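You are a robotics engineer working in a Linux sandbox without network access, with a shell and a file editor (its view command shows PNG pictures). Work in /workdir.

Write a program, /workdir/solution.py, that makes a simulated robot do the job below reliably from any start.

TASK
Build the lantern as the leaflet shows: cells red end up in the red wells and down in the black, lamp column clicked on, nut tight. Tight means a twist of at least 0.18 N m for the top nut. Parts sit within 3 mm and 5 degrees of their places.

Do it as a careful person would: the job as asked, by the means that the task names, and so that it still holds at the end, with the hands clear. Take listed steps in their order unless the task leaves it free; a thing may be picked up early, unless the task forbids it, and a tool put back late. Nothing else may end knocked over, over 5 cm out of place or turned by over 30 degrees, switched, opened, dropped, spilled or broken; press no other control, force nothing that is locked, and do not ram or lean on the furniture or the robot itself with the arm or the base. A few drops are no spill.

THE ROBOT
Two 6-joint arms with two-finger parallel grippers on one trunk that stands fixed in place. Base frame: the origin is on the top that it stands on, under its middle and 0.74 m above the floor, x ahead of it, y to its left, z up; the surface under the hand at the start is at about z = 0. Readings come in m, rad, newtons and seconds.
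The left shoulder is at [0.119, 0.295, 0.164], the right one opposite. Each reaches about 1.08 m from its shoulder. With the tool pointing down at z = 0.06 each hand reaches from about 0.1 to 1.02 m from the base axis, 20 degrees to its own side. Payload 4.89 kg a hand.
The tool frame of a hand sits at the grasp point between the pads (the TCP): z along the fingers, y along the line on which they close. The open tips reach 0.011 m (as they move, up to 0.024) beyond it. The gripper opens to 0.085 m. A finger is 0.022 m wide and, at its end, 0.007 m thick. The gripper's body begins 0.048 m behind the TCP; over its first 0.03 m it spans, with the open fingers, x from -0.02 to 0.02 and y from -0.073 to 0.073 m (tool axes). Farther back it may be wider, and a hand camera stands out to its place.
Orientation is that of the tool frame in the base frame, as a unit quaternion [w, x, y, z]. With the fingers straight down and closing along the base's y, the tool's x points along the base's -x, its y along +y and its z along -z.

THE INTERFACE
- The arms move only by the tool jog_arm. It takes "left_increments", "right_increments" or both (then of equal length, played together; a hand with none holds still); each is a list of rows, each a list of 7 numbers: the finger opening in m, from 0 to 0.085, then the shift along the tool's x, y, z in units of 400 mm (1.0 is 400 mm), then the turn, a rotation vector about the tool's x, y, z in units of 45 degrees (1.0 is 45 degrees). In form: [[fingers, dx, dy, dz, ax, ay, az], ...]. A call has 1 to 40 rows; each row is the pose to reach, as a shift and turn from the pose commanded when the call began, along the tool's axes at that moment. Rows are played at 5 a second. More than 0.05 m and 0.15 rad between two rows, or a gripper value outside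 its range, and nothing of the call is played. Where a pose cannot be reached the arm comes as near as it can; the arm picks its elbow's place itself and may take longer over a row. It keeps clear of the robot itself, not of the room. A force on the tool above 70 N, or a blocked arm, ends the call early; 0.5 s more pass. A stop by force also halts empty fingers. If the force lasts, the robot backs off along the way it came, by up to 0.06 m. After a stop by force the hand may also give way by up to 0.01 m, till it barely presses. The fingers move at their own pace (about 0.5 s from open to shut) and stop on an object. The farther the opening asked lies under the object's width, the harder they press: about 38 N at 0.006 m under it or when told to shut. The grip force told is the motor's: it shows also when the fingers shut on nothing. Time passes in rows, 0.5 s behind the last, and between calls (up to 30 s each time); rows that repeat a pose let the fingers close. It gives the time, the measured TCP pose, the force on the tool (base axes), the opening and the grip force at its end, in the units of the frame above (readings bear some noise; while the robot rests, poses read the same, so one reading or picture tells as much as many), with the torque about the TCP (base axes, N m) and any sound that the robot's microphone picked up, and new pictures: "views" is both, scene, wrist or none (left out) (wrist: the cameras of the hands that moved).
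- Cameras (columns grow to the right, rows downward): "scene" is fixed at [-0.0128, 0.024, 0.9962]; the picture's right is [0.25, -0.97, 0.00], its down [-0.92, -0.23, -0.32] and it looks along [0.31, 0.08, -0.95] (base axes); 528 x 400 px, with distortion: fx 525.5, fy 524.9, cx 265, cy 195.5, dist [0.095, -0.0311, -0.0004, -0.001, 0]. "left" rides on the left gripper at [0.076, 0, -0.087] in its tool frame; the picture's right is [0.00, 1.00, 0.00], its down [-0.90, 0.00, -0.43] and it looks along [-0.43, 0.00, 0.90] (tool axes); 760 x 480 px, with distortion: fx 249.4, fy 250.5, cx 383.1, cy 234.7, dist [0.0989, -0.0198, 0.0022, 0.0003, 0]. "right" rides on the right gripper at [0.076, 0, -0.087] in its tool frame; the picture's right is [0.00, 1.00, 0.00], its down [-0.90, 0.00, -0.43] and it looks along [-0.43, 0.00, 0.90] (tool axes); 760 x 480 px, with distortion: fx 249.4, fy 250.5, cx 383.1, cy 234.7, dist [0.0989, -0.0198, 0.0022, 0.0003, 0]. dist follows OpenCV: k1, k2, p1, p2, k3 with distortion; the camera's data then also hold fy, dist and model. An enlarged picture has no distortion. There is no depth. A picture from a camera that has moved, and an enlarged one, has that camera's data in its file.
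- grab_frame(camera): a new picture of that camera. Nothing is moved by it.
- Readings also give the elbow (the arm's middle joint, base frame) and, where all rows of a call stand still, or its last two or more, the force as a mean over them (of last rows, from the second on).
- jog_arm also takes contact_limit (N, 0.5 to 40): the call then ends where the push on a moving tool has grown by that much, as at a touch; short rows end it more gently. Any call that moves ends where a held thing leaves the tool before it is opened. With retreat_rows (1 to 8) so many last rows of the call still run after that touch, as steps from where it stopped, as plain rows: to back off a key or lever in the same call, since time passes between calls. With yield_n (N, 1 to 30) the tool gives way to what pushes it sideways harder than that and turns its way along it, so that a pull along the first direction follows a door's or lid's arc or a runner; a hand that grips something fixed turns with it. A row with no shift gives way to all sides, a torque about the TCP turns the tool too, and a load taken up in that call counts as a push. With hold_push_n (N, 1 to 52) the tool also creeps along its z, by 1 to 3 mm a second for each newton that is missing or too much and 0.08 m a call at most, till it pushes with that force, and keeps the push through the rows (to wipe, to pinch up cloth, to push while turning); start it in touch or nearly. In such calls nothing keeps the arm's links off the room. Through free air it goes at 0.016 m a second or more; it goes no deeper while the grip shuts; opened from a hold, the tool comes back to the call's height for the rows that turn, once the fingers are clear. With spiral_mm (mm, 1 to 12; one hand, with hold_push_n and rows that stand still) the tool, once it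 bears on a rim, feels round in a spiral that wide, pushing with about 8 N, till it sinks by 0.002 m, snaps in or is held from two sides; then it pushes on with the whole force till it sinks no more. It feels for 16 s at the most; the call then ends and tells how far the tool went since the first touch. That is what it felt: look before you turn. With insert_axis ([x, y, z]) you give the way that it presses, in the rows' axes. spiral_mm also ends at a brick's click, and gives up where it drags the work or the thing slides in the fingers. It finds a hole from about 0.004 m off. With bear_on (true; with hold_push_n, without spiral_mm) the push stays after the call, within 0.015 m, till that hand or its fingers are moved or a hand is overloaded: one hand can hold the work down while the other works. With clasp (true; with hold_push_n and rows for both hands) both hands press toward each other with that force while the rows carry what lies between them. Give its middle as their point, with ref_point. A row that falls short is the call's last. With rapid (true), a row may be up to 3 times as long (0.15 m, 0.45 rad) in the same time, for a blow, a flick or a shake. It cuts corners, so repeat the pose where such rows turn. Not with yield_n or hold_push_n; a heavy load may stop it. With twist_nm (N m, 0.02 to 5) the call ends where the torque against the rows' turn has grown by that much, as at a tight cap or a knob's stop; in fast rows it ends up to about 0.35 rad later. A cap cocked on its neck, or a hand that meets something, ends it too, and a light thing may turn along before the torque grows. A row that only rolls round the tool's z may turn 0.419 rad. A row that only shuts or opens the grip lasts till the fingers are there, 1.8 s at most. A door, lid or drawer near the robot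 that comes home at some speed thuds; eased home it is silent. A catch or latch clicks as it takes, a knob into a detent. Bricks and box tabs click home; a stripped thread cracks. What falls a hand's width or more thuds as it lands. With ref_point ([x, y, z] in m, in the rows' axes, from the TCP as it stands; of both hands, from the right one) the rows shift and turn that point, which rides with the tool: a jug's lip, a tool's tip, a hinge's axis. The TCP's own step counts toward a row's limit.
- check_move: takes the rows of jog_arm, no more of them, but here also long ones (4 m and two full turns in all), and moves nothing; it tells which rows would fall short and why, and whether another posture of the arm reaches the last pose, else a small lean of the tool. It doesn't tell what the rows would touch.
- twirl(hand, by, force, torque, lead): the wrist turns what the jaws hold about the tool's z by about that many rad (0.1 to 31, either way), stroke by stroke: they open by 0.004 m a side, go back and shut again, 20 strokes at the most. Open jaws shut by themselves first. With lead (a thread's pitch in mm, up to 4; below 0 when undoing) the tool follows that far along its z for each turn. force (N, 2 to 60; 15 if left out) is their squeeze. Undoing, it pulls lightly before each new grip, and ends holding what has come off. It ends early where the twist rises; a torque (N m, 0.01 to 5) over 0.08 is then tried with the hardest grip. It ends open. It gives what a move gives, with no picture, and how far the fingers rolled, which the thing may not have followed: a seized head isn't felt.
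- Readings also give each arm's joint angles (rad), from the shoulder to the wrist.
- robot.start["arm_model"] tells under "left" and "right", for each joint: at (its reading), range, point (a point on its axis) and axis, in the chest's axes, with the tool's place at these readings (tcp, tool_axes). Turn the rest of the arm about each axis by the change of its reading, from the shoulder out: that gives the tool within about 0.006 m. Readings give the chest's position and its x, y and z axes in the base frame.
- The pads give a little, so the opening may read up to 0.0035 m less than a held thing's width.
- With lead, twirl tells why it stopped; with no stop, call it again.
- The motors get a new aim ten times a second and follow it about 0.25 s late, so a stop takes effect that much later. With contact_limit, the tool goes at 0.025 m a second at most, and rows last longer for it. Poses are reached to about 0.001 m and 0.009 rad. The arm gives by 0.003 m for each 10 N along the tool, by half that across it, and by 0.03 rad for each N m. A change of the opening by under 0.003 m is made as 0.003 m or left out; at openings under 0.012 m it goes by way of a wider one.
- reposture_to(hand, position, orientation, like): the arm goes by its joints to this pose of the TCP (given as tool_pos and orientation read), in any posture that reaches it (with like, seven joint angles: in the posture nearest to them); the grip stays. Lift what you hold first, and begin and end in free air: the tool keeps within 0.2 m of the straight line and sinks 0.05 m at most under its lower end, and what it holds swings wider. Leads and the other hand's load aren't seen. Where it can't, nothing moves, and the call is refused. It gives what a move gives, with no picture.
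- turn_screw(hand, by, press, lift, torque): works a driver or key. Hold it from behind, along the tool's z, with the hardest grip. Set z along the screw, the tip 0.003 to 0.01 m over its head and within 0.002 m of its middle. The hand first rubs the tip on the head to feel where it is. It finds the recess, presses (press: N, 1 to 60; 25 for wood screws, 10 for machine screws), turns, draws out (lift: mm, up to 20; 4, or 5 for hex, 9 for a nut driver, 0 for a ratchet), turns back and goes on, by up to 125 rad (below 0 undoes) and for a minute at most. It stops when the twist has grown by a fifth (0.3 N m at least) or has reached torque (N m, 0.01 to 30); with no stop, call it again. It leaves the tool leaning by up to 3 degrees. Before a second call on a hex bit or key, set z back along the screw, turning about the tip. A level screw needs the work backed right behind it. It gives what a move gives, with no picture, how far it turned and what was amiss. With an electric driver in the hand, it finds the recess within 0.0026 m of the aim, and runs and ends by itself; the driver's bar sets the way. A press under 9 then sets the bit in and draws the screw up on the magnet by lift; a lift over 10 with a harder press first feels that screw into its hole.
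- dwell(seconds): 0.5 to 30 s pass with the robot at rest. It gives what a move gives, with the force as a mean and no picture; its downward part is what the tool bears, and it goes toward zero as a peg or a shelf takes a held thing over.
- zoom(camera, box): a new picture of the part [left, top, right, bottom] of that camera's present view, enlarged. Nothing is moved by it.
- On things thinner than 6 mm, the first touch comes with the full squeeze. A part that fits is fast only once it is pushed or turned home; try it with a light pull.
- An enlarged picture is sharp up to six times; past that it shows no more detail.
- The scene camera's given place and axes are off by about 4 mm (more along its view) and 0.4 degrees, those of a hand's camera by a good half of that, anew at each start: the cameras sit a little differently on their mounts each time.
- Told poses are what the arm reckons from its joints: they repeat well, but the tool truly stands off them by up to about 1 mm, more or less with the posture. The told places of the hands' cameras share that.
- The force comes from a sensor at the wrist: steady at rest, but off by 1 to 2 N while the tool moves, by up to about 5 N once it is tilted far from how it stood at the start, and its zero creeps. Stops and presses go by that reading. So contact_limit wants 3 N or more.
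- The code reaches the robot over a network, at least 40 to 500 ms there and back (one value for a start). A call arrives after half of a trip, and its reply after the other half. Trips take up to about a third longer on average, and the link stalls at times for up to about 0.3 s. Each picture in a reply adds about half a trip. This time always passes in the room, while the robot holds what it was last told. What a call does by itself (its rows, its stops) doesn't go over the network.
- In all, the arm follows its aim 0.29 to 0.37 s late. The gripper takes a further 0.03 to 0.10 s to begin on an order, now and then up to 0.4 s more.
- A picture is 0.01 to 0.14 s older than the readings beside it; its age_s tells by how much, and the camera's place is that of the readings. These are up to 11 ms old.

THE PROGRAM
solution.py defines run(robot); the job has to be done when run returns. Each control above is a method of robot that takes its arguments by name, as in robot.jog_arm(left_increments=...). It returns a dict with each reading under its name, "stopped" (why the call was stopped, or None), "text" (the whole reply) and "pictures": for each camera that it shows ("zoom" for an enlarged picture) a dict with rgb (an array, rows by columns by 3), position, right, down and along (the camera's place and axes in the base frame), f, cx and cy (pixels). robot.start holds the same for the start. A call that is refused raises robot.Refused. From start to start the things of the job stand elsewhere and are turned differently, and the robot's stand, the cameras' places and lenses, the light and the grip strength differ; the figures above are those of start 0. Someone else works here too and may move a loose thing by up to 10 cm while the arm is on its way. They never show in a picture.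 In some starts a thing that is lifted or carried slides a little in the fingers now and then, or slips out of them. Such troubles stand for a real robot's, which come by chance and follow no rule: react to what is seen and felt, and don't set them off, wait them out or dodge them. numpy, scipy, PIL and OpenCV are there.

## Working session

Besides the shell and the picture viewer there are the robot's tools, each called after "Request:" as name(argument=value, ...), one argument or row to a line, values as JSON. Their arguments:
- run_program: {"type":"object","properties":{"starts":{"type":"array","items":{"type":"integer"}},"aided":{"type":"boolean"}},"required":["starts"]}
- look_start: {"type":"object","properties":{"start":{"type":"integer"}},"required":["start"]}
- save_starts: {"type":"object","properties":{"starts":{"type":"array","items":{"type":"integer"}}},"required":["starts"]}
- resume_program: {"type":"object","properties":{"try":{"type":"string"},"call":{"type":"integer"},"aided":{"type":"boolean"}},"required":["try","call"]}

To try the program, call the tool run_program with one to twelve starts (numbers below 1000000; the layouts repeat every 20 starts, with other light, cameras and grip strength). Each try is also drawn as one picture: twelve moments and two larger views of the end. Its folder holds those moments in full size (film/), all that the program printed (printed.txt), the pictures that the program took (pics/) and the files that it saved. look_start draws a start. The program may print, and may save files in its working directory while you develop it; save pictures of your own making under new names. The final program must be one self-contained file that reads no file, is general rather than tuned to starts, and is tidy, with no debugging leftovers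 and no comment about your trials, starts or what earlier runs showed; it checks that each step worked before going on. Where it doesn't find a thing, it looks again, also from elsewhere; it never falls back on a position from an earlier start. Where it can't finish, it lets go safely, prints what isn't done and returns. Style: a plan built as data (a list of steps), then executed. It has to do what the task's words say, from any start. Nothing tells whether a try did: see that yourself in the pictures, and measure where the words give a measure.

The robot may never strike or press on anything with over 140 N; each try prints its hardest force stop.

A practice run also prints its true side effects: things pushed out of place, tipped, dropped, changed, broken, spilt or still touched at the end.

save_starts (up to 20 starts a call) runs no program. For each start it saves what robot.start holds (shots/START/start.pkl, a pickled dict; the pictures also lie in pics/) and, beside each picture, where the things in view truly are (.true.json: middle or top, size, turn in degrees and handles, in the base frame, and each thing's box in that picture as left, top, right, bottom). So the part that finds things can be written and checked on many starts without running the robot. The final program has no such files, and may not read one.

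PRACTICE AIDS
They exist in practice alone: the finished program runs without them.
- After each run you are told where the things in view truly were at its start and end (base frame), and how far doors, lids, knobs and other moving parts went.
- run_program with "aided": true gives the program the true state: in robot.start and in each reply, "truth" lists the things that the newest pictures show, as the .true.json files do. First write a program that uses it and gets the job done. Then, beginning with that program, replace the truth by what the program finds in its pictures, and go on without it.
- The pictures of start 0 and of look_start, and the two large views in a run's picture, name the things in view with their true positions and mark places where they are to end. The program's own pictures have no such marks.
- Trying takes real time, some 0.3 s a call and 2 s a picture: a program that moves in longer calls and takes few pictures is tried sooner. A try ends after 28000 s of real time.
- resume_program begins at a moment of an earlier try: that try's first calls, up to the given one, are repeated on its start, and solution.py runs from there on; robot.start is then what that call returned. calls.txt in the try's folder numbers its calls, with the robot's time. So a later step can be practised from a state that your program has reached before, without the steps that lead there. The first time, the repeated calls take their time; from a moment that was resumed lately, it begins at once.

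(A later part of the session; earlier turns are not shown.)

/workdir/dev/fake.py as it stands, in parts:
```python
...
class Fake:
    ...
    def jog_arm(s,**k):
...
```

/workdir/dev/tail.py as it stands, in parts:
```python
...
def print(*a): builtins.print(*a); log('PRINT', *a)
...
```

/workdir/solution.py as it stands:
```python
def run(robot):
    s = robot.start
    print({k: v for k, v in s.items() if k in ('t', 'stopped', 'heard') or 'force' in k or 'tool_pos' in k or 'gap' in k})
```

Request:
resume_program(
  try="runs/033_start207",
  call=389,
)

```text
start 207: the program ran to its end; ended at 517 s after 0 calls; force stops 1, the hardest at 160 N; side effects: none; picture: runs/036_start207/film.png
truly, at the start (base frame, m): lantern base middle [0.349, 0.033, 0.091], turned 70.0 degrees; lantern cell middle [0.26, 0.285, 0.031], turned -180.0 degrees; lantern cell middle [0.26, 0.225, 0.031], turned -180.0 degrees; lantern cell middle [0.32, 0.285, 0.031], turned -180.0 degrees; lantern cell middle [0.32, 0.225, 0.031], turned -180.0 degrees; cell cover middle [0.287, -0.142, 0.032], turned 180.0 degrees; reflector cone middle [0.29, 0.17, 0.014], turned -180.0 degrees; lantern globe middle [0.285, -0.265, 0.044], turned 180.0 degrees; lantern hood middle [0.411, -0.18, 0.022], turned 180.0 degrees; lamp column middle [0.38, 0.285, 0.026], turned -180.0 degrees; top nut middle [0.38, 0.185, 0.014], turned -180.0 degrees; blue shorts middle [0.421, 0.541, 0.034], its own corners (two of the hem, then the upper outer ends) [[0.431, 0.587, 0.001], [0.302, 0.578, 0.001], [0.303, 0.474, 0.005], [0.451, 0.448, 0.002]], the middle of its top edge [0.345, 0.521, 0.001], 18% lying open; lantern leaflet middle [0.621, 0.135, 0.133], turned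 -82.0 degrees; globe tray middle [0.345, -0.2, 0.007], turned -90.0 degrees
truly, at the end (base frame, m): lantern base middle [0.349, 0.032, 0.091], turned 70.0 degrees; cell cover middle [0.35, 0.032, 0.06], turned -158.0 degrees; reflector cone middle [0.35, 0.032, 0.134], turned -177.0 degrees; lantern globe middle [0.285, -0.265, 0.044], turned 180.0 degrees; lantern hood middle [0.411, -0.18, 0.022], turned 180.0 degrees; lamp column middle [0.35, 0.032, 0.106], turned -145.0 degrees; top nut middle [0.38, 0.185, 0.014], turned 180.0 degrees; cell tray middle [0.32, 0.23, 0.007], turned -90.0 degrees; lantern leaflet middle [0.621, 0.135, 0.133], turned -82.0 degrees; globe tray middle [0.345, -0.2, 0.007], turned -90.0 degrees
{'stopped': None, 't': 517.1, 'left_tool_pos': [0.2801, 0.196, 0.6254], 'left_contact_force': [0.1, 0.2, -0.2], 'left_finger_gap': 0.0079, 'left_grasp_force': 0.0, 'right_tool_pos': [0.3497, 0.0321, 0.2321], 'right_contact_force': [0.3, 0.8, 0.3], 'right_finger_gap': 0.0096, 'right_grasp_force': 0.0}
```

Request:
resume_program(
  try="runs/033_start207",
  call=354,
)

```text
start 207: the program ran to its end; ended at 476 s after 0 calls; force stops 0; side effects: lantern lamp is still touched; picture: runs/037_start207/film.png
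truly, at the start (base frame, m): lantern base middle [0.349, 0.033, 0.091], turned 70.0 degrees; lantern cell middle [0.26, 0.285, 0.031], turned -180.0 degrees; lantern cell middle [0.26, 0.225, 0.031], turned -180.0 degrees; lantern cell middle [0.32, 0.285, 0.031], turned -180.0 degrees; lantern cell middle [0.32, 0.225, 0.031], turned -180.0 degrees; cell cover middle [0.287, -0.142, 0.032], turned 180.0 degrees; reflector cone middle [0.29, 0.17, 0.014], turned -180.0 degrees; lantern globe middle [0.285, -0.265, 0.044], turned 180.0 degrees; lantern hood middle [0.411, -0.18, 0.022], turned 180.0 degrees; lamp column middle [0.38, 0.285, 0.026], turned -180.0 degrees; top nut middle [0.38, 0.185, 0.014], turned -180.0 degrees; blue shorts middle [0.421, 0.541, 0.034], its own corners (two of the hem, then the upper outer ends) [[0.431, 0.587, 0.001], [0.302, 0.578, 0.001], [0.303, 0.474, 0.005], [0.451, 0.448, 0.002]], the middle of its top edge [0.345, 0.521, 0.001], 18% lying open; lantern leaflet middle [0.621, 0.135, 0.133], turned -82.0 degrees; globe tray middle [0.345, -0.2, 0.007], turned -90.0 degrees
truly, at the end (base frame, m): lantern base middle [0.349, 0.032, 0.09], turned 70.0 degrees; cell cover middle [0.35, 0.033, 0.06], turned -163.0 degrees; reflector cone middle [0.29, 0.17, 0.014], turned 180.0 degrees; lantern hood middle [0.411, -0.18, 0.022], turned 180.0 degrees; lamp column middle [0.35, 0.033, 0.106], turned -150.0 degrees; top nut middle [0.38, 0.185, 0.014], turned 180.0 degrees; cell tray middle [0.32, 0.23, 0.007], turned -90.0 degrees; globe tray middle [0.345, -0.2, 0.007], turned -90.0 degrees; lantern leaflet middle [0.621, 0.135, 0.133], turned -82.0 degrees
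{'stopped': None, 't': 476.2, 'left_tool_pos': [0.2797, 0.196, 0.6256], 'left_contact_force': [0.1, 0.5, -0.4], 'left_finger_gap': 0.0079, 'left_grasp_force': 0.0, 'right_tool_pos': [0.3471, 0.0303, 0.1522], 'right_contact_force': [-0.4, -1.8, 50.9], 'right_finger_gap': 0.0096, 'right_grasp_force': 0.4}
```

Request:
resume_program(
  try="runs/033_start207",
  call=355,
)

```text
start 207: the program ran to its end; ended at 477 s after 0 calls; force stops 0; side effects: lantern lamp is still touched; picture: runs/038_start207/film.png
truly, at the start (base frame, m): lantern base middle [0.349, 0.033, 0.091], turned 70.0 degrees; lantern cell middle [0.26, 0.285, 0.031], turned -180.0 degrees; lantern cell middle [0.26, 0.225, 0.031], turned -180.0 degrees; lantern cell middle [0.32, 0.285, 0.031], turned -180.0 degrees; lantern cell middle [0.32, 0.225, 0.031], turned -180.0 degrees; cell cover middle [0.287, -0.142, 0.032], turned 180.0 degrees; reflector cone middle [0.29, 0.17, 0.014], turned -180.0 degrees; lantern globe middle [0.285, -0.265, 0.044], turned 180.0 degrees; lantern hood middle [0.411, -0.18, 0.022], turned 180.0 degrees; lamp column middle [0.38, 0.285, 0.026], turned -180.0 degrees; top nut middle [0.38, 0.185, 0.014], turned -180.0 degrees; blue shorts middle [0.421, 0.541, 0.034], its own corners (two of the hem, then the upper outer ends) [[0.431, 0.587, 0.001], [0.302, 0.578, 0.001], [0.303, 0.474, 0.005], [0.451, 0.448, 0.002]], the middle of its top edge [0.345, 0.521, 0.001], 18% lying open; lantern leaflet middle [0.621, 0.135, 0.133], turned -82.0 degrees; globe tray middle [0.345, -0.2, 0.007], turned -90.0 degrees
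truly, at the end (base frame, m): lantern base middle [0.349, 0.032, 0.091], turned 70.0 degrees; cell cover middle [0.35, 0.033, 0.06], turned -163.0 degrees; reflector cone middle [0.29, 0.17, 0.014], turned 180.0 degrees; lantern hood middle [0.411, -0.18, 0.022], turned 180.0 degrees; lamp column middle [0.35, 0.033, 0.106], turned -150.0 degrees; top nut middle [0.38, 0.185, 0.014], turned 180.0 degrees; cell tray middle [0.32, 0.23, 0.007], turned -90.0 degrees; globe tray middle [0.345, -0.2, 0.007], turned -90.0 degrees; lantern leaflet middle [0.621, 0.135, 0.133], turned -82.0 degrees
{'stopped': None, 't': 477.3, 'left_tool_pos': [0.2801, 0.196, 0.6254], 'left_contact_force': [0.3, 0.4, 0.0], 'left_finger_gap': 0.0079, 'left_grasp_force': 0.0, 'right_tool_pos': [0.347, 0.0302, 0.1527], 'right_contact_force': [1.1, -1.1, 3.5], 'right_finger_gap': 0.0096, 'right_grasp_force': 0.4}
```

Request:
resume_program(
  try="runs/033_start207",
  call=356,
)

```text
start 207: the program ran to its end; ended at 479 s after 0 calls; force stops 0; side effects: none; picture: runs/039_start207/film.png
truly, at the start (base frame, m): lantern base middle [0.349, 0.033, 0.091], turned 70.0 degrees; lantern cell middle [0.26, 0.285, 0.031], turned -180.0 degrees; lantern cell middle [0.26, 0.225, 0.031], turned -180.0 degrees; lantern cell middle [0.32, 0.285, 0.031], turned -180.0 degrees; lantern cell middle [0.32, 0.225, 0.031], turned -180.0 degrees; cell cover middle [0.287, -0.142, 0.032], turned 180.0 degrees; reflector cone middle [0.29, 0.17, 0.014], turned -180.0 degrees; lantern globe middle [0.285, -0.265, 0.044], turned 180.0 degrees; lantern hood middle [0.411, -0.18, 0.022], turned 180.0 degrees; lamp column middle [0.38, 0.285, 0.026], turned -180.0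 degrees; top nut middle [0.38, 0.185, 0.014], turned -180.0 degrees; blue shorts middle [0.421, 0.541, 0.034], its own corners (two of the hem, then the upper outer ends) [[0.431, 0.587, 0.001], [0.302, 0.578, 0.001], [0.303, 0.474, 0.005], [0.451, 0.448, 0.002]], the middle of its top edge [0.345, 0.521, 0.001], 18% lying open; lantern leaflet middle [0.621, 0.135, 0.133], turned -82.0 degrees; globe tray middle [0.345, -0.2, 0.007], turned -90.0 degrees
truly, at the end (base frame, m): lantern base middle [0.349, 0.032, 0.091], turned 70.0 degrees; cell cover middle [0.35, 0.033, 0.06], turned -163.0 degrees; reflector cone middle [0.29, 0.17, 0.014], turned 180.0 degrees; lantern hood middle [0.411, -0.18, 0.022], turned 180.0 degrees; lamp column middle [0.35, 0.033, 0.106], turned -150.0 degrees; top nut middle [0.38, 0.185, 0.014], turned 180.0 degrees; cell tray middle [0.32, 0.23, 0.007], turned -90.0 degrees; lantern leaflet middle [0.621, 0.135, 0.133], turned -82.0 degrees; globe tray middle [0.345, -0.2, 0.007], turned -90.0 degrees
{'stopped': None, 't': 478.8, 'left_tool_pos': [0.2801, 0.196, 0.6254], 'left_contact_force': [0.3, 0.2, -0.4], 'left_finger_gap': 0.0079, 'left_grasp_force': 0.0, 'right_tool_pos': [0.3473, 0.0305, 0.231], 'right_contact_force': [1.4, -0.9, 0.5], 'right_finger_gap': 0.0096, 'right_grasp_force': 0.0}
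```

Request:
resume_program(
  try="runs/033_start207",
  call=379,
)

```text
start 207: the program ran to its end; ended at 506 s after 0 calls; force stops 0; side effects: lantern cone is still touched; picture: runs/040_start207/film.png
truly, at the start (base frame, m): lantern base middle [0.349, 0.033, 0.091], turned 70.0 degrees; lantern cell middle [0.26, 0.285, 0.031], turned -180.0 degrees; lantern cell middle [0.26, 0.225, 0.031], turned -180.0 degrees; lantern cell middle [0.32, 0.285, 0.031], turned -180.0 degrees; lantern cell middle [0.32, 0.225, 0.031], turned -180.0 degrees; cell cover middle [0.287, -0.142, 0.032], turned 180.0 degrees; reflector cone middle [0.29, 0.17, 0.014], turned -180.0 degrees; lantern globe middle [0.285, -0.265, 0.044], turned 180.0 degrees; lantern hood middle [0.411, -0.18, 0.022], turned 180.0 degrees; lamp column middle [0.38, 0.285, 0.026], turned -180.0 degrees; top nut middle [0.38, 0.185, 0.014], turned -180.0 degrees; blue shorts middle [0.421, 0.541, 0.034], its own corners (two of the hem, then the upper outer ends) [[0.431, 0.587, 0.001], [0.302, 0.578, 0.001], [0.303, 0.474, 0.005], [0.451, 0.448, 0.002]], the middle of its top edge [0.345, 0.521, 0.001], 18% lying open; lantern leaflet middle [0.621, 0.135, 0.133], turned -82.0 degrees; globe tray middle [0.345, -0.2, 0.007], turned -90.0 degrees
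truly, at the end (base frame, m): lantern base middle [0.349, 0.032, 0.091], turned 70.0 degrees; cell cover middle [0.35, 0.033, 0.06], turned -163.0 degrees; reflector cone middle [0.35, 0.032, 0.134], turned 177.0 degrees; lantern globe middle [0.285, -0.265, 0.044], turned 180.0 degrees; lantern hood middle [0.411, -0.18, 0.022], turned 180.0 degrees; lamp column middle [0.35, 0.033, 0.106], turned -150.0 degrees; top nut middle [0.38, 0.185, 0.014], turned 180.0 degrees; cell tray middle [0.32, 0.23, 0.007], turned -90.0 degrees; globe tray middle [0.345, -0.2, 0.007], turned -90.0 degrees; lantern leaflet middle [0.621, 0.135, 0.133], turned -82.0 degrees
{'stopped': None, 't': 506.4, 'left_tool_pos': [0.2801, 0.196, 0.6254], 'left_contact_force': [0.0, 0.5, -0.4], 'left_finger_gap': 0.0079, 'left_grasp_force': 0.0, 'right_tool_pos': [0.35, 0.0319, 0.1588], 'right_contact_force': [0.1, 0.9, 1.3], 'right_finger_gap': 0.0389, 'right_grasp_force': 42.8}
```

Request:
resume_program(
  try="runs/033_start207",
  call=383,
)

```text
start 207: the program ran to its end; ended at 511 s after 0 calls; force stops 0; side effects: none; picture: runs/041_start207/film.png
truly, at the start (base frame, m): lantern base middle [0.349, 0.033, 0.091], turned 70.0 degrees; lantern cell middle [0.26, 0.285, 0.031], turned -180.0 degrees; lantern cell middle [0.26, 0.225, 0.031], turned -180.0 degrees; lantern cell middle [0.32, 0.285, 0.031], turned -180.0 degrees; lantern cell middle [0.32, 0.225, 0.031], turned -180.0 degrees; cell cover middle [0.287, -0.142, 0.032], turned 180.0 degrees; reflector cone middle [0.29, 0.17, 0.014], turned -180.0 degrees; lantern globe middle [0.285, -0.265, 0.044], turned 180.0 degrees; lantern hood middle [0.411, -0.18, 0.022], turned 180.0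 degrees; lamp column middle [0.38, 0.285, 0.026], turned -180.0 degrees; top nut middle [0.38, 0.185, 0.014], turned -180.0 degrees; blue shorts middle [0.421, 0.541, 0.034], its own corners (two of the hem, then the upper outer ends) [[0.431, 0.587, 0.001], [0.302, 0.578, 0.001], [0.303, 0.474, 0.005], [0.451, 0.448, 0.002]], the middle of its top edge [0.345, 0.521, 0.001], 18% lying open; lantern leaflet middle [0.621, 0.135, 0.133], turned -82.0 degrees; globe tray middle [0.345, -0.2, 0.007], turned -90.0 degrees
truly, at the end (base frame, m): lantern base middle [0.349, 0.032, 0.091], turned 70.0 degrees; cell cover middle [0.35, 0.033, 0.06], turned -163.0 degrees; reflector cone middle [0.35, 0.032, 0.134], turned 177.0 degrees; lantern globe middle [0.285, -0.265, 0.044], turned 180.0 degrees; lantern hood middle [0.411, -0.18, 0.022], turned 180.0 degrees; lamp column middle [0.35, 0.033, 0.106], turned -150.0 degrees; top nut middle [0.38, 0.185, 0.014], turned 180.0 degrees; cell tray middle [0.32, 0.23, 0.007], turned -90.0 degrees; globe tray middle [0.345, -0.2, 0.007], turned -90.0 degrees; lantern leaflet middle [0.621, 0.135, 0.133], turned -82.0 degrees
{'stopped': None, 't': 510.7, 'left_tool_pos': [0.2801, 0.196, 0.6254], 'left_contact_force': [0.1, 0.1, -0.4], 'left_finger_gap': 0.0079, 'left_grasp_force': 0.0, 'right_tool_pos': [0.3499, 0.0318, 0.1715], 'right_contact_force': [-0.1, 0.8, 0.6], 'right_finger_gap': 0.0096, 'right_grasp_force': 0.0}
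```

```bash
cd /workdir; cat src/35_parts.py
```

```text
# ---------------------------------------------------------------- the parts (shapes in mm, places in m)

TRAY_FLOOR, RIM_TOP = 0.006, 0.014
ROD_TOP = 0.181
WELL_CIRCLE, WELL_TOP = 29.1, 36.0
PAD_INSET = 0.006


@dataclass(frozen=True)
class Part:
    """A round part, with its origin in the middle of its foot and z along its axis."""
    name: str
    tiers: tuple            # cylinders (radius, low, high) that cover it
    edges: tuple
    side_edges: tuple = ()  # its edges when it lies on its side, if it can
    width: float = 0.0      # where it is gripped: how wide,
    grip: float = 0.0       # how high above its foot,
    lean: float = 0.0       # and how far the hand leans to keep clear of the rod (degrees)
    seat: float = 0.0       # height of its foot in the finished lantern
    entry: float = 0.0      # height of its foot as it meets the well or the rod
    snug: float = 0.0       # a light push takes its foot below this height if it has gone in
    push: float = 0.0       # force that seats it (N)
    spread: float = 0.009   # opening of the fingers whose tips press on its top

    @property
    def radius(self):
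        return max(tier[0] for tier in self.tiers) / 1000

    @property
    def height(self):
        return max(tier[2] for tier in self.tiers) / 1000

    def balls(self, pose):
        balls = []
        for radius, low, high in np.array(self.tiers) / 1000:
            size = min(radius, (high - low) / 2, 0.013)
            count = int(np.ceil(2 * np.pi * (radius - size) / max(size, 0.008) / 1.2)) or 1
            for z in np.linspace(low + size, high - size, int(np.ceil((high - low) / size)) - 1):
                balls += [(*((radius - size) * heading(360 * k / count) + z * UP), size) for k in range(count)]
        return placed(np.array(balls), pose)

    def posts(self, pose):
        """Upright cylinders (x, y, radius, height) that cover it."""
        if pose.axis[2] > 0.98:
            return [(*pose.p[:2], radius / 1000, pose.p[2] + high / 1000) for radius, _, high in self.tiers]
        return [(x, y, size, z + size) for x, y, z, size in self.balls(pose)]

    def grasp(self, spin=0):
        """The part's pose in the tool frame when it is held, the camera facing the bearing spin of the part's own frame."""
        R = attitude(spin, self.lean)
        return Pose(self.grip * UP - (tip_reach(self.width) - PAD_INSET) * R[:, 2], R).inverse()

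    def slanted_grasp(self, lean):
        """The same for a grip near its top that suits it both lying and standing."""
        R = attitude(0, lean)
        corner = tip_reach(self.width) * R[:, 2] - FINGER_WIDTH / 2 * R[:, 0]
        return Pose(vec(PAD_INSET, 0, self.height - 0.012) - corner, R).inverse()

    def endwise_grasp(self, depth):
        """The same for a grip on its two ends as it lies, the finger tips this far below its axis."""
        return Pose(vec(depth - tip_reach(self.height), 0, self.height / 2), np.stack([Y, UP, X], 1)).inverse()

    def lying(self, bearing):
        """Its pose as it lies in a tray, with its middle over the origin, its top towards the bearing and its x downward."""
        axis = heading(bearing)
        return Pose((TRAY_FLOOR + self.radius) * UP - self.height / 2 * axis, np.stack([-UP, np.cross(UP, axis), axis], 1))


@dataclass(eq=False)
class Thing:
    """One of the parts on the bench. Its pose is None while it is not known where it is."""
    part: Part
    pose: Pose = None
    fitted: bool = False
    well: float = None

    def middle(self):
        return self.pose.to_base(self.part.height / 2 * UP)

    def turned(self, rotvec):
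        """Its pose when turned about its middle."""
        return self.pose.turned(turn(rotvec), self.middle())

    def lies(self):
        return abs(self.pose.axis[2]) < 0.7

    def edges(self):
        return self.part.side_edges if self.lies() else self.part.edges

    def gap_to(self, other):
        return ball_gaps(self.part.balls(self.pose)[None], other.part.balls(other.pose)[None])[0]

    def reversed(self):
        """The same thing with its top taken for its foot."""
        return Thing(OTHER_WAY_UP[self.part], self.pose @ Pose(self.part.height * UP, turn(np.pi * X)))

    def become(self, other):
        self.part, self.pose = other.part, other.pose

    def hides(self, eye, rays):
        """Which of the rays from the eye pass through it."""
        eye, rays = self.pose.to_local(eye) * 1000, rays @ self.pose.R * 1000
        return np.any([pierce(eye, rays, radius, low + 1, high - 1) for radius, low, high in self.part.tiers], 0)


def silhouette(radius, low, high, cue, sign):
    """The edges of a cylinder against the background."""
    return (Ring(radius, high, cue, sign, "end"), Wall(radius, low + 1, high - 1, cue, sign),
            Ring(radius, low, cue, sign, "end", -1))


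def moved(edges, way, by):
    """These edges, turned upside down if way is -1, then raised."""
    return tuple(edge.moved(way, by) for edge in edges)


RED_RIMS = tuple(Ring(17.1, WELL_TOP, RED, 1, centre=(s * WELL_CIRCLE, 0)) for s in (1, -1))
BASE_ROUND = silhouette(56, 2, 34, RED, -1) + (Ring(49.5, 41, LIGHT, -1), Ring(49.5, 41, RED, 1))
CELL_JACKET = (Ring(13, 48.1, RED, 1, "end"), Wall(13, 34, 47, RED, 1), Ring(13, 33, RED, 1, "seam", -1),
               Wall(13, 2, 31, LIGHT, -1))
COVER_RINGS = (Ring(56, 34, LIGHT, 1, "near"), Ring(33, 40, LIGHT, 1, "near"), Ring(30.8, 40, LIGHT, -1, "far"),
               Ring(16, 52, LIGHT, 1, "near"))
COLUMN_BODY = (Ring(11.05, 40, WHITE, 1), Ring(11.05, 0, WHITE, 0, "end", -1), Wall(11.05, 1, 39, WHITE, 0))
HOOD_BRIM = (Ring(48, 7.9, RED, -1, "end"), Ring(48, 6, RED, -1, "end", -1))
HOOD_BEND = Ring(48, 8, LIGHT, 1, "near")

BASE = Part("base", tiers=((56, 0, 34), (51.5, 34, 37), (3, 0, 181)), edges=BASE_ROUND + RED_RIMS)
CELL = Part("cell", tiers=((13, 0, 50),),
            edges=(*CELL_JACKET, Ring(10.55, 49, RED, -1), Ring(10.55, 49, WHITE, 1),
                   Ring(13, 0.3, WHITE, 1, "near", -1), Ring(12.8, 0, WHITE, 0, "far", -1)),
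            side_edges=(*CELL_JACKET, Ring(13, 0.6, LIGHT, -1, "end", -1)),
            width=0.026, grip=0.043, lean=25, seat=0.012, entry=0.036, snug=0.0342, push=45, spread=0.0)
COVER = Part("cover", tiers=((56, 0, 34), (33, 34, 40), (16, 34, 52)),
             edges=(*silhouette(56, 0, 34, RED, -1), *COVER_RINGS, Ring(3.4, 50.8, LIGHT, -1, "far")),
             width=0.032, grip=0.0475, lean=35, seat=0.034, entry=ROD_TOP - 0.031, snug=0.045, push=25)
COLUMN = Part("lamp column", tiers=((11, 0, 40),),
              edges=(*COLUMN_BODY, Ring(3.75, 40, WHITE, -1)), side_edges=silhouette(11.05, 0, 40, WHITE, 1),
              width=0.022, grip=0.030, lean=30, seat=0.086, entry=ROD_TOP, snug=0.1, push=50)
REFLECTOR = Part("reflector", tiers=((20, 0, 15.5),),
                 edges=(Ring(20.05, 15.5, WHITE, 1), Ring(3.75, 15.5, WHITE, -1), Ring(20.05, 7, WHITE, 0, "end", -1)),
                 width=0.040, grip=0.015, seat=0.126, entry=ROD_TOP, snug=0.131, push=8)
GLOBE = Part("globe", tiers=((29, 0, 75),),
             edges=(Ring(29, 75, WHITE, 1), Ring(26.05, 75, WHITE, -1), Wall(29, 2, 73, WHITE, 1),
                    Ring(29, 0, WHITE, 1, "end", -1)),
             width=0.058, grip=0.063, seat=0.068, entry=0.142, snug=0.0725, push=8, spread=0.049)
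HOOD = Part("hood", tiers=((48, 0, 10), (32, 10, 15), (15, 14, 31)),
            edges=(*HOOD_BRIM, HOOD_BEND, Ring(15, 31, LIGHT, 1, "near"), Ring(3.4, 29.8, LIGHT, -1, "far")),
            width=0.030, grip=0.025, seat=0.137, entry=ROD_TOP - 0.006, snug=0.142, push=8)
NUT = Part("nut", tiers=((15, 0, 15),),
           edges=(*silhouette(14.75, 3.8, 15, RED, 1), Ring(14.85, 15, RED, 1, "near"), Ring(4.25, 15, RED, -1)),
           width=0.0298, grip=0.012, seat=0.168, entry=ROD_TOP, snug=0.1785, push=8)

TURNED_CELL = replace(CELL, edges=moved(CELL.edges, -1, 50), side_edges=moved(CELL.side_edges, -1, 50))
TURNED_COLUMN = replace(COLUMN, edges=(*COLUMN_BODY, Ring(5.3, 40, WHITE, -1)))
OTHER_WAY_UP = {CELL: TURNED_CELL, TURNED_CELL: CELL, COLUMN: TURNED_COLUMN, TURNED_COLUMN: COLUMN}

COVERED_BASE = silhouette(56, 2, 68, RED, -1)
COVERED_LANTERN = COVERED_BASE + moved(COVER_RINGS, 1, 34)
HOODED_LANTERN = (*(Beside(edge, ((49, 142, 146),)) for edge in COVERED_BASE), HOOD_BEND.moved(1, 137),
                  *(Beside(edge, ((57, 0, 68),)) for edge in moved(HOOD_BRIM, 1, 137)))

LEAFLET_SIZE = vec(0.193, 0.420, 0.265)
LEAFLET_SLOPE = 0.51
LEAFLET_EDGES = (Border((0, -205, 2), (0, 205, 2), (-1, 0, 0), WHITE, 1),
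                 *(Border((5, s * 210, 10), (180 * LEAFLET_SLOPE, s * 210, 180), (0, s, 0), WHITE, 1) for s in (1, -1)))


def leaflet_faces(pose):
    """The planes (normal, offset) that enclose the leaflet; its pose is that of the middle of its front foot."""
    depth, width, height = LEAFLET_SIZE
    faces = [(unit(vec(-1, 0, LEAFLET_SLOPE)), 0.012), (X, depth + 0.015), (UP, height + 0.005),
             (Y, width / 2 + 0.015), (-Y, width / 2 + 0.015)]
    return np.array([(*pose.R @ normal, offset + pose.R @ normal @ pose.p) for normal, offset in faces])
```

Request:
resume_program(
  try="runs/033_start207",
  call=386,
)

```text
start 207: the program ran to its end; ended at 514 s after 0 calls; force stops 1, the hardest at 160 N; side effects: lantern cone is still touched; picture: runs/042_start207/film.png
truly, at the start (base frame, m): lantern base middle [0.349, 0.033, 0.091], turned 70.0 degrees; lantern cell middle [0.26, 0.285, 0.031], turned -180.0 degrees; lantern cell middle [0.26, 0.225, 0.031], turned -180.0 degrees; lantern cell middle [0.32, 0.285, 0.031], turned -180.0 degrees; lantern cell middle [0.32, 0.225, 0.031], turned -180.0 degrees; cell cover middle [0.287, -0.142, 0.032], turned 180.0 degrees; reflector cone middle [0.29, 0.17, 0.014], turned -180.0 degrees; lantern globe middle [0.285, -0.265, 0.044], turned 180.0 degrees; lantern hood middle [0.411, -0.18, 0.022], turned 180.0 degrees; lamp column middle [0.38, 0.285, 0.026], turned -180.0 degrees; top nut middle [0.38, 0.185, 0.014], turned -180.0 degrees; blue shorts middle [0.421, 0.541, 0.034], its own corners (two of the hem, then the upper outer ends) [[0.431, 0.587, 0.001], [0.302, 0.578, 0.001], [0.303, 0.474, 0.005], [0.451, 0.448, 0.002]], the middle of its top edge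 [0.345, 0.521, 0.001], 18% lying open; lantern leaflet middle [0.621, 0.135, 0.133], turned -82.0 degrees; globe tray middle [0.345, -0.2, 0.007], turned -90.0 degrees
truly, at the end (base frame, m): lantern base middle [0.349, 0.032, 0.091], turned 70.0 degrees; cell cover middle [0.35, 0.032, 0.06], turned -158.0 degrees; reflector cone middle [0.35, 0.032, 0.134], turned -177.0 degrees; lantern globe middle [0.285, -0.265, 0.044], turned 180.0 degrees; lantern hood middle [0.411, -0.18, 0.022], turned 180.0 degrees; lamp column middle [0.35, 0.032, 0.106], turned -145.0 degrees; top nut middle [0.38, 0.185, 0.014], turned 180.0 degrees; cell tray middle [0.32, 0.23, 0.007], turned -90.0 degrees; globe tray middle [0.345, -0.2, 0.007], turned -90.0 degrees; lantern leaflet middle [0.621, 0.135, 0.133], turned -82.0 degrees
{'stopped': None, 't': 513.9, 'left_tool_pos': [0.2801, 0.196, 0.6254], 'left_contact_force': [0.1, 0.0, -0.2], 'left_finger_gap': 0.0079, 'left_grasp_force': 0.0, 'right_tool_pos': [0.3497, 0.0319, 0.1659], 'right_contact_force': [0.6, 0.8, 6.9], 'right_finger_gap': 0.0096, 'right_grasp_force': 0.0}
```

Request:
resume_program(
  try="runs/033_start207",
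  call=384,
)

```text
start 207: the program ran to its end; ended at 512 s after 0 calls; force stops 0; side effects: lantern cone is still touched; picture: runs/043_start207/film.png
truly, at the start (base frame, m): lantern base middle [0.349, 0.033, 0.091], turned 70.0 degrees; lantern cell middle [0.26, 0.285, 0.031], turned -180.0 degrees; lantern cell middle [0.26, 0.225, 0.031], turned -180.0 degrees; lantern cell middle [0.32, 0.285, 0.031], turned -180.0 degrees; lantern cell middle [0.32, 0.225, 0.031], turned -180.0 degrees; cell cover middle [0.287, -0.142, 0.032], turned 180.0 degrees; reflector cone middle [0.29, 0.17, 0.014], turned -180.0 degrees; lantern globe middle [0.285, -0.265, 0.044], turned 180.0 degrees; lantern hood middle [0.411, -0.18, 0.022], turned 180.0 degrees; lamp column middle [0.38, 0.285, 0.026], turned -180.0 degrees; top nut middle [0.38, 0.185, 0.014], turned -180.0 degrees; blue shorts middle [0.421, 0.541, 0.034], its own corners (two of the hem, then the upper outer ends) [[0.431, 0.587, 0.001], [0.302, 0.578, 0.001], [0.303, 0.474, 0.005], [0.451, 0.448, 0.002]], the middle of its top edge [0.345, 0.521, 0.001], 18% lying open; lantern leaflet middle [0.621, 0.135, 0.133], turned -82.0 degrees; globe tray middle [0.345, -0.2, 0.007], turned -90.0 degrees
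truly, at the end (base frame, m): lantern base middle [0.349, 0.032, 0.091], turned 70.0 degrees; cell cover middle [0.35, 0.033, 0.06], turned -163.0 degrees; reflector cone middle [0.35, 0.032, 0.134], turned 177.0 degrees; lantern globe middle [0.285, -0.265, 0.044], turned 180.0 degrees; lantern hood middle [0.411, -0.18, 0.022], turned 180.0 degrees; lamp column middle [0.35, 0.033, 0.106], turned -150.0 degrees; top nut middle [0.38, 0.185, 0.014], turned 180.0 degrees; cell tray middle [0.32, 0.23, 0.007], turned -90.0 degrees; globe tray middle [0.345, -0.2, 0.007], turned -90.0 degrees; lantern leaflet middle [0.621, 0.135, 0.133], turned -82.0 degrees
{'stopped': "stopped in row 4 (right hand): the force on the tool changed by as much as was asked; the commanded pose now lies on the row's line, as far along as the tool got", 't': 512.1, 'left_tool_pos': [0.2801, 0.196, 0.6254], 'left_contact_force': [0.2, 0.4, -0.3], 'left_finger_gap': 0.0079, 'left_grasp_force': 0.0, 'right_tool_pos': [0.3498, 0.0317, 0.166], 'right_contact_force': [0.4, 0.7, 1.4], 'right_finger_gap': 0.0096, 'right_grasp_force': 0.0}
```

Request:
resume_program(
  try="runs/033_start207",
  call=385,
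)

```text
start 207: the program ran to its end; ended at 513 s after 0 calls; force stops 1, the hardest at 160 N; side effects: lantern cone is still touched; picture: runs/044_start207/film.png
truly, at the start (base frame, m): lantern base middle [0.349, 0.033, 0.091], turned 70.0 degrees; lantern cell middle [0.26, 0.285, 0.031], turned -180.0 degrees; lantern cell middle [0.26, 0.225, 0.031], turned -180.0 degrees; lantern cell middle [0.32, 0.285, 0.031], turned -180.0 degrees; lantern cell middle [0.32, 0.225, 0.031], turned -180.0 degrees; cell cover middle [0.287, -0.142, 0.032], turned 180.0 degrees; reflector cone middle [0.29, 0.17, 0.014], turned -180.0 degrees; lantern globe middle [0.285, -0.265, 0.044], turned 180.0 degrees; lantern hood middle [0.411, -0.18, 0.022], turned 180.0 degrees; lamp column middle [0.38, 0.285, 0.026], turned -180.0 degrees; top nut middle [0.38, 0.185, 0.014], turned -180.0 degrees; blue shorts middle [0.421, 0.541, 0.034], its own corners (two of the hem, then the upper outer ends) [[0.431, 0.587, 0.001], [0.302, 0.578, 0.001], [0.303, 0.474, 0.005], [0.451, 0.448, 0.002]], the middle of its top edge [0.345, 0.521, 0.001], 18% lying open; lantern leaflet middle [0.621, 0.135, 0.133], turned -82.0 degrees; globe tray middle [0.345, -0.2, 0.007], turned -90.0 degrees
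truly, at the end (base frame, m): lantern base middle [0.349, 0.032, 0.091], turned 70.0 degrees; cell cover middle [0.349, 0.033, 0.06], turned -159.0 degrees; reflector cone middle [0.349, 0.032, 0.134], turned -179.0 degrees; lantern globe middle [0.285, -0.265, 0.044], turned 180.0 degrees; lantern hood middle [0.411, -0.18, 0.022], turned 180.0 degrees; lamp column middle [0.349, 0.033, 0.106], turned -146.0 degrees; top nut middle [0.38, 0.185, 0.014], turned 180.0 degrees; cell tray middle [0.32, 0.23, 0.007], turned -90.0 degrees; globe tray middle [0.345, -0.2, 0.007], turned -90.0 degrees; lantern leaflet middle [0.621, 0.135, 0.133], turned -82.0 degrees
{'stopped': 'stopped in row 1 (right hand): the force on the tool passed its limit at 160 N (the readings are from after the stop); the commanded pose is now the measured one', 't': 513.0, 'left_tool_pos': [0.2801, 0.196, 0.6254], 'left_contact_force': [0.4, 0.1, 0.1], 'left_finger_gap': 0.0079, 'left_grasp_force': 0.0, 'right_tool_pos': [0.3499, 0.0319, 0.1659], 'right_contact_force': [0.5, 0.4, 1.4], 'right_finger_gap': 0.0096, 'right_grasp_force': 0.0}
```

```bash
cd /workdir; grep -l "passed its limit" runs/*/log.txt; grep -h -B3 "passed its limit" runs/*/log.txt | cut -c1-260 | head -60; ls runs/*/log.txt | wc -l; grep -h "press_home.*reflector" runs/*/log.txt | wc -l;  grep -h "press_home" runs/*/log.txt | wc -l
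```

```text
runs/013_start0/log.txt
runs/022_start7/log.txt
      #62 t115 jog_arm r x4 {'contact_limit': 25} p[285.2  90.6  61.5] F[ 8.3 -4.3 43.1] T[-29.   7.  -4.] gap25.5/36.8  
         step[ -2.89  -0.24 -14.19] err[1.89 0.54 6.49] aerr[-0.1  -0.25  0.02]
  feel right 25 True [278.7   89.54   3.44] tilt[-0.84  0.14] cpu0.0
      #63 t117 jog_arm r x4 {'contact_limit': 25} p[285.1  90.7  61.4] F[ 0.  -0.2 -0.2] T[-7.  0. -1.] gap25.5/36.6 stopped in row 4 (right hand): the force on the tool passed its limit at 77 N (the readings are from after the stop) {'stops so far': '1, the h
--
      #91 t160 jog_arm r x5 {'contact_limit': 35} p[235.5  53.9  61.7] F[-12.5 -14.7  49.7] T[-32.  56.  11.] gap25.5/37.2  {'stops so far': '1, the hardest at 77 N'}
         step[  2.78   2.15 -16.88] err[-0.78 -0.45  9.28] aerr[0.17 0.18 0.05]
  feel right 35 True [240.85  58.15   4.04] tilt[ 0.17 -0.16] cpu0.0
      #92 t161 jog_arm r x5 {'contact_limit': 35} p[235.5  53.9  61.7] F[ 0.2 -0.7  4.6] T[-12.  24.   7.] gap25.5/36.7 stopped in row 4 (right hand): the force on the tool passed its limit at 83 N (the readings are from after the stop) {'stops so far': '2, th
--
      #127 t225 jog_arm r x4 {'contact_limit': 25} p[238.3  97.2  61.2] F[-11.9  -0.2  41.9] T[-2. 24.  2.] gap25.5/37.0  {'stops so far': '2, the hardest at 83 N'}
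         step[  1.96  -2.52 -13.82] err[-0.96  1.02  4.82] aerr[ 0.2  -0.1   0.05]
  feel right 25 True [243.72  90.51   2.36] tilt[-0.21 -0.15] cpu0.0
      #128 t227 jog_arm r x4 {'contact_limit': 25} p[238.3  97.1  61. ] F[ 0.  -1.5  3.3] T[16. 13. -1.] gap25.5/36.7 stopped in row 4 (right hand): the force on the tool passed its limit at 73 N (the readings are from after the stop) {'stops so far': '3, the 
--
      #166 t303 jog_arm r x4 {'contact_limit': 25} p[276.8  48.9  61.9] F[ -1.1 -12.2  37.5] T[-22.  26.  11.] gap25.8/37.4  {'stops so far': '3, the hardest at 83 N'}
         step[ -1.92   2.43 -13.95] err[ 0.72 -1.53  4.15] aerr[-0.23 -0.41 -0.1 ]
  feel right 25 True [272.6   54.47   1.84] tilt[-0.16  0.07] cpu0.0
      #167 t304 jog_arm r x4 {'contact_limit': 25} p[276.7  48.8  61.8] F[ 0.4  0.3 -0.4] T[ 9. 11.  5.] gap25.8/37.0 stopped in row 4 (right hand): the force on the tool passed its limit at 74 N (the readings are from after the stop) {'stops so far': '4, the 
--
         step[-0.23 -0.16 -4.44] err[0.23 0.16 4.24] aerr[0. 0. 0.]
      #297 t440 jog_arm r x1  p[371.9  -7.1  85.3] F[-11.    0.1  65.7] T[11. 84. -2.] gap25.7/33.1  
         step[-0.22 -0.23 -4.24] err[ 0.12 -0.27  3.94] aerr[0.24 0.09 0.1 ]
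      #298 t441 jog_arm r x1  p[371.9  -7.5  85.7] F[-1.8 -0.4 -0.2] T[  1. -10.  -4.] gap25.7/32.8 stopped in row 1 (right hand): the force on the tool passed its limit at 75 N (the readings are from after the stop) 
65
26
286
```

```bash
cd /workdir; for r in runs/032_start100 runs/032_start102; do awk '/reflector on the column|STATE.*reflector|set_in.*reflector/{f=1} f{print} /press_home.*reflector/{if(f)exit}' $r/log.txt | grep -v "^ *step" | tail -28 | cut -c1-220; done
```

```text
  check_base right 0.012 pic#382 share 0.74 [170.45  84.91   0.  ] tilt[0. 0.] yaw 39.4 cpu0.1
  check_load right pic#383 share 0.69 off[ 0.09 -0.35  0.17] rot[ 0.28  0.27 -0.  ] cpu0.4
      #384 t567 jog_arm r x1  p[170.   84.7 230.3] F[ 1.   0.7 -0.4] T[-8. 17.  1.] gap39.9/31.8  
      #385 t568 jog_arm r x1  p[170.2  85.  221. ] F[0.7 0.  0.3] T[ 1. 10.  1.] gap39.9/31.9  
  check_load right pic#386 share 0.71 off[-0.33 -0.16 -0.1 ] rot[ 0.32  0.28 -0.  ] cpu0.4
      #387 t569 jog_arm r x1  p[170.7  84.9 215.2] F[1.2 0.7 0.2] T[-7. 19.  1.] gap39.9/32.0  
      #388 t570 jog_arm r x1  p[170.   85.7 215. ] F[0.8 0.5 0.2] T[-6. 12.  1.] gap39.9/31.6  
      #389 t571 jog_arm r x1  p[170.4  84.8 215.7] F[ 1.1  0.1 -0.2] T[ 0. 17.  1.] gap39.9/31.6  
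      #390 t572 jog_arm r x1  p[170.   85.6 215.7] F[ 1.1  0.1 -0.2] T[ 0. 17.  1.] gap39.9/31.7  
      #391 t573 jog_arm r x1  p[171.2  85.4 215.6] F[ 1.4  0.2 -0.2] T[-2. 22.  1.] gap39.9/31.7  
      #392 t577 jog_arm r x17 {'contact_limit': 4.0} p[170.4  85.3 158.5] F[1.1 0.8 0.9] T[-8. 14.  1.] gap39.9/32.3 stopped in row 17 (right hand): touch 
    feel right False [170.68  85.08 126.91] tilt[-0.33 -0.22] cpu0.0
      #393 t578 jog_arm r x1  p[170.5  85.3 158.5] F[0.8 0.1 5.6] T[-13.  21.   3.] gap39.9/32.3  
      #394 t579 jog_arm r x1  p[170.5  85.4 158.5] F[ 0.6 -0.9  8. ] T[-11.  25.   3.] gap39.9/31.6  
      #395 t580 jog_arm r x1  p[170.5  85.4 158.5] F[1.3 0.9 0.6] T[-11.  18.   1.] gap39.9/31.7  
  sink right 0.064 8 158.5 [170.78  85.18 126.91] tilt[-0.33 -0.22] cpu0.0
let_go right
      #396 t582 jog_arm r x2  p[170.5  85.4 158.4] F[0.8 0.7 0.4] T[-8. 13.  2.] gap46.9/0.0  
      #397 t583 jog_arm r x1  p[170.6  85.4 174.9] F[ 0.5  0.  -0.3] T[1. 8. 0.] gap46.9/0.0  
      #398 t584 jog_arm r x2  p[170.6  85.4 174.9] F[ 0.6  0.1 -0.5] T[ 0.  9. -1.] gap10.1/0.1  
      #399 t585 jog_arm r x1  p[171.6  87.4 171.9] F[0.8 0.4 0.2] T[-5. 12.  1.] gap10.1/0.0  
      #400 t587 jog_arm r x4 {'contact_limit': 4.0} p[171.7  87.7 166.3] F[1.3 0.9 1.1] T[-14.  22.   0.] gap10.1/0.2 stopped in row 4 (right hand): touch 
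    feel right False None cpu0.0
      #401 t588 jog_arm r x1  p[171.7  87.8 166.3] F[0.9 0.1 5.1] T[-17.  26.   1.] gap10.1/0.2  
      #402 t589 jog_arm r x1  p[171.7  87.9 166.2] F[ 0.7 -1.1 10. ] T[-20.  35.   2.] gap9.5/0.1  
      #403 t590 jog_arm r x1  p[171.7  87.8 166.3] F[1.5 0.7 1. ] T[-13.  24.   1.] gap10.1/0.1  
  sink right 0.013 8 166.2 None cpu0.0
press_home right reflector foot 126.2 cpu0.0
  check_base right 0.012 pic#389 share 0.76 [324.68 -48.61   0.  ] tilt[0. 0.] yaw 66.2 cpu0.1
  check_load right pic#390 share 0.73 off[-0.55  0.25 -0.16] rot[-0.18 -0.18  0.35] cpu0.5
      #391 t702 jog_arm r x1  p[325.4 -48.5 231. ] F[-0.4 -0.7  0.1] T[ 9. -4.  2.] gap38.7/33.2  
      #392 t704 jog_arm r x1  p[325.3 -48.7 220.8] F[-0.3 -0.4  0. ] T[ 4. -3. -1.] gap38.7/33.7  
  check_load right pic#393 share 0.73 off[-0.21  0.23 -0.68] rot[-0.17 -0.18  0.35] cpu0.4
      #394 t706 jog_arm r x1  p[325.4 -48.7 216.8] F[-0.6 -0.7  0.3] T[ 9. -7.  0.] gap38.7/32.9  
      #395 t707 jog_arm r x1  p[324.4 -48.1 215.6] F[ 0.5 -0.9  0.5] T[13.  9.  0.] gap38.7/32.9  
      #396 t708 jog_arm r x1  p[324.9 -49.4 215.2] F[ 0.  -0.9 -0.1] T[11.  1. -1.] gap38.7/33.8  
      #397 t709 jog_arm r x1  p[325.4 -48.5 217.4] F[-0.5 -0.5  0. ] T[ 5. -5.  1.] gap38.7/33.9  
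      #398 t710 jog_arm r x1  p[324.9 -49.2 215.9] F[ 0.2 -1.3  0.6] T[17.  4.  2.] gap38.7/33.9  
      #399 t715 jog_arm r x16 {'contact_limit': 4.0} p[325.2 -49.3 158.6] F[ 0.1 -0.4  1.2] T[6. 1. 2.] gap38.7/33.9 stopped in row 16 (right hand): touch 
    feel right False [324.91 -49.03 126.43] tilt[-0.15 -0.27] cpu0.0
      #400 t716 jog_arm r x1  p[325.  -49.  158.6] F[ 1.2 -2.2  5.4] T[5. 1. 3.] gap38.7/33.2  
      #401 t717 jog_arm r x1  p[325.  -49.2 158.6] F[-0.3 -0.3 10.4] T[8. 4. 1.] gap38.7/34.5  
      #402 t718 jog_arm r x1  p[324.9 -48.9 158.6] F[ 2.8 -1.4  1.1] T[11. -3.  1.] gap38.7/33.6  
  sink right 0.064 8 158.6 [324.69 -48.68 126.43] tilt[-0.29 -0.19] cpu0.0
let_go right
      #403 t720 jog_arm r x2  p[324.7 -49.3 158.2] F[ 0.5 -0.7  0.2] T[ 9.  9. -1.] gap48.0/0.0  
      #404 t721 jog_arm r x1  p[324.6 -49.3 174.8] F[-0.3 -0.7 -0.5] T[ 9. -3.  0.] gap48.0/0.0  
      #405 t722 jog_arm r x2  p[324.7 -49.2 174.6] F[-0.5 -0.7 -0.6] T[ 9. -5.  0.] gap9.6/0.0  
      #406 t724 jog_arm r x1  p[323.9 -48.6 171.3] F[ 0.  -1.   0.4] T[13.  2.  2.] gap9.6/0.0  
      #407 t725 jog_arm r x4 {'contact_limit': 4.0} p[323.9 -49.  165.2] F[-0.5 -0.6  1. ] T[ 6. -7.  2.] gap9.6/0.1 stopped in row 4 (right hand): touch 
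    feel right False None cpu0.0
      #408 t727 jog_arm r x1  p[323.9 -48.9 165.2] F[-1.6 -1.3  5.3] T[ 0. -9.  0.] gap9.6/0.0  
      #409 t728 jog_arm r x1  p[323.9 -48.9 165.1] F[-2.8 -2.3 10.5] T[-3. -6. -1.] gap9.6/0.0  
      #410 t729 jog_arm r x1  p[323.9 -48.9 165.2] F[-0.3 -0.5  0.7] T[ 5. -5.  1.] gap9.6/0.0  
  sink right 0.012 8 165.1 None cpu0.0
press_home right reflector foot 125.1 cpu0.0
```

```bash
cd /workdir; cat > dev/x5.py <<'E'
import numpy as np
from scipy.spatial.transform import Rotation
LOG = open('log.txt', 'w')
def log(*a): print(*a, file=LOG, flush=True)
class H:
    def __init__(s, robot): s.r = robot; s.read(robot.start); s.op = 0.009
    def read(s, r):
        w, x, y, z = r['right_orientation']; s.R = Rotation.from_quat([x, y, z, w]).as_matrix(); s.p = np.array(r['right_tool_pos']); s.F = np.array(r['right_contact_force']); s.gap = r['right_finger_gap']; s.stop = r['stopped'] or ''
    def go(s, p, R=None, n=1, **k):
        R = s.R if R is None else R
        d = s.R.T @ (p - s.p) / 0.4; a = Rotation.from_matrix(s.R.T @ R).as_rotvec() / (np.pi / 4)
        s.read(s.r.jog_arm(right_increments=[[s.op, *(d * i / n), *(a * i / n)] for i in range(1, n + 1)], **k))
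        return 'passed its limit' in s.stop
def run(robot):
    h = H(robot); p0, R0 = h.p.copy(), h.R.copy(); rng = np.random.default_rng(1); Z = np.array([0, 0, 1.]); spikes = 0
    for i in range(150):
        off = np.array([*rng.uniform(-0.0007, 0.0007, 2), 0]); spin = rng.uniform(-0.25, 0.25) * (i > 20)
        R = Rotation.from_rotvec(spin * Z).as_matrix() @ R0
        h.go(p0 + off, R, n=4)
        out = []
        for name, dz, k in (('feel', 0.013, dict(n=4, contact_limit=4.0)), ('push1', 0.0025, {}), ('push2', 0.0015, {})):
            bad = h.go(h.p - dz * Z, **k); out.append(f"{name} z{h.p[2]*1000:.1f} F{h.F}")
            if bad: out.append(h.stop[:90]); spikes += 1; break
        log(i, ((h.p - p0) * 1000).round(1)[:2], round(spin, 2), *out)
        if spikes: break
    h.go(p0, R0, n=4)
    print('cycles', i + 1, 'spikes', spikes)
E
cp dev/x5.py solution.py
```

```text
(no output)
```

Request:
resume_program(
  try="runs/033_start207",
  call=383,
)

```text
start 207: the program ran to its end; ended at 1167 s after 601 calls; force stops 0; side effects: none; picture: runs/045_start207/film.png
truly, at the start (base frame, m): lantern base middle [0.349, 0.033, 0.091], turned 70.0 degrees; lantern cell middle [0.26, 0.285, 0.031], turned -180.0 degrees; lantern cell middle [0.26, 0.225, 0.031], turned -180.0 degrees; lantern cell middle [0.32, 0.285, 0.031], turned -180.0 degrees; lantern cell middle [0.32, 0.225, 0.031], turned -180.0 degrees; cell cover middle [0.287, -0.142, 0.032], turned 180.0 degrees; reflector cone middle [0.29, 0.17, 0.014], turned -180.0 degrees; lantern globe middle [0.285, -0.265, 0.044], turned 180.0 degrees; lantern hood middle [0.411, -0.18, 0.022], turned 180.0 degrees; lamp column middle [0.38, 0.285, 0.026], turned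 -180.0 degrees; top nut middle [0.38, 0.185, 0.014], turned -180.0 degrees; blue shorts middle [0.421, 0.541, 0.034], its own corners (two of the hem, then the upper outer ends) [[0.431, 0.587, 0.001], [0.302, 0.578, 0.001], [0.303, 0.474, 0.005], [0.451, 0.448, 0.002]], the middle of its top edge [0.345, 0.521, 0.001], 18% lying open; lantern leaflet middle [0.621, 0.135, 0.133], turned -82.0 degrees; globe tray middle [0.345, -0.2, 0.007], turned -90.0 degrees
truly, at the end (base frame, m): lantern base middle [0.352, 0.035, 0.091], turned 70.0 degrees; cell cover middle [0.352, 0.034, 0.06], turned -160.0 degrees; reflector cone middle [0.353, 0.034, 0.134], turned 171.0 degrees; lantern globe middle [0.285, -0.265, 0.044], turned 180.0 degrees; lantern hood middle [0.411, -0.18, 0.022], turned 180.0 degrees; lamp column middle [0.352, 0.034, 0.106], turned -159.0 degrees; top nut middle [0.38, 0.185, 0.014], turned 180.0 degrees; cell tray middle [0.32, 0.23, 0.007], turned -90.0 degrees; globe tray middle [0.345, -0.2, 0.007], turned -90.0 degrees; lantern leaflet middle [0.621, 0.135, 0.133], turned -82.0 degrees
cycles 150 spikes 0
```

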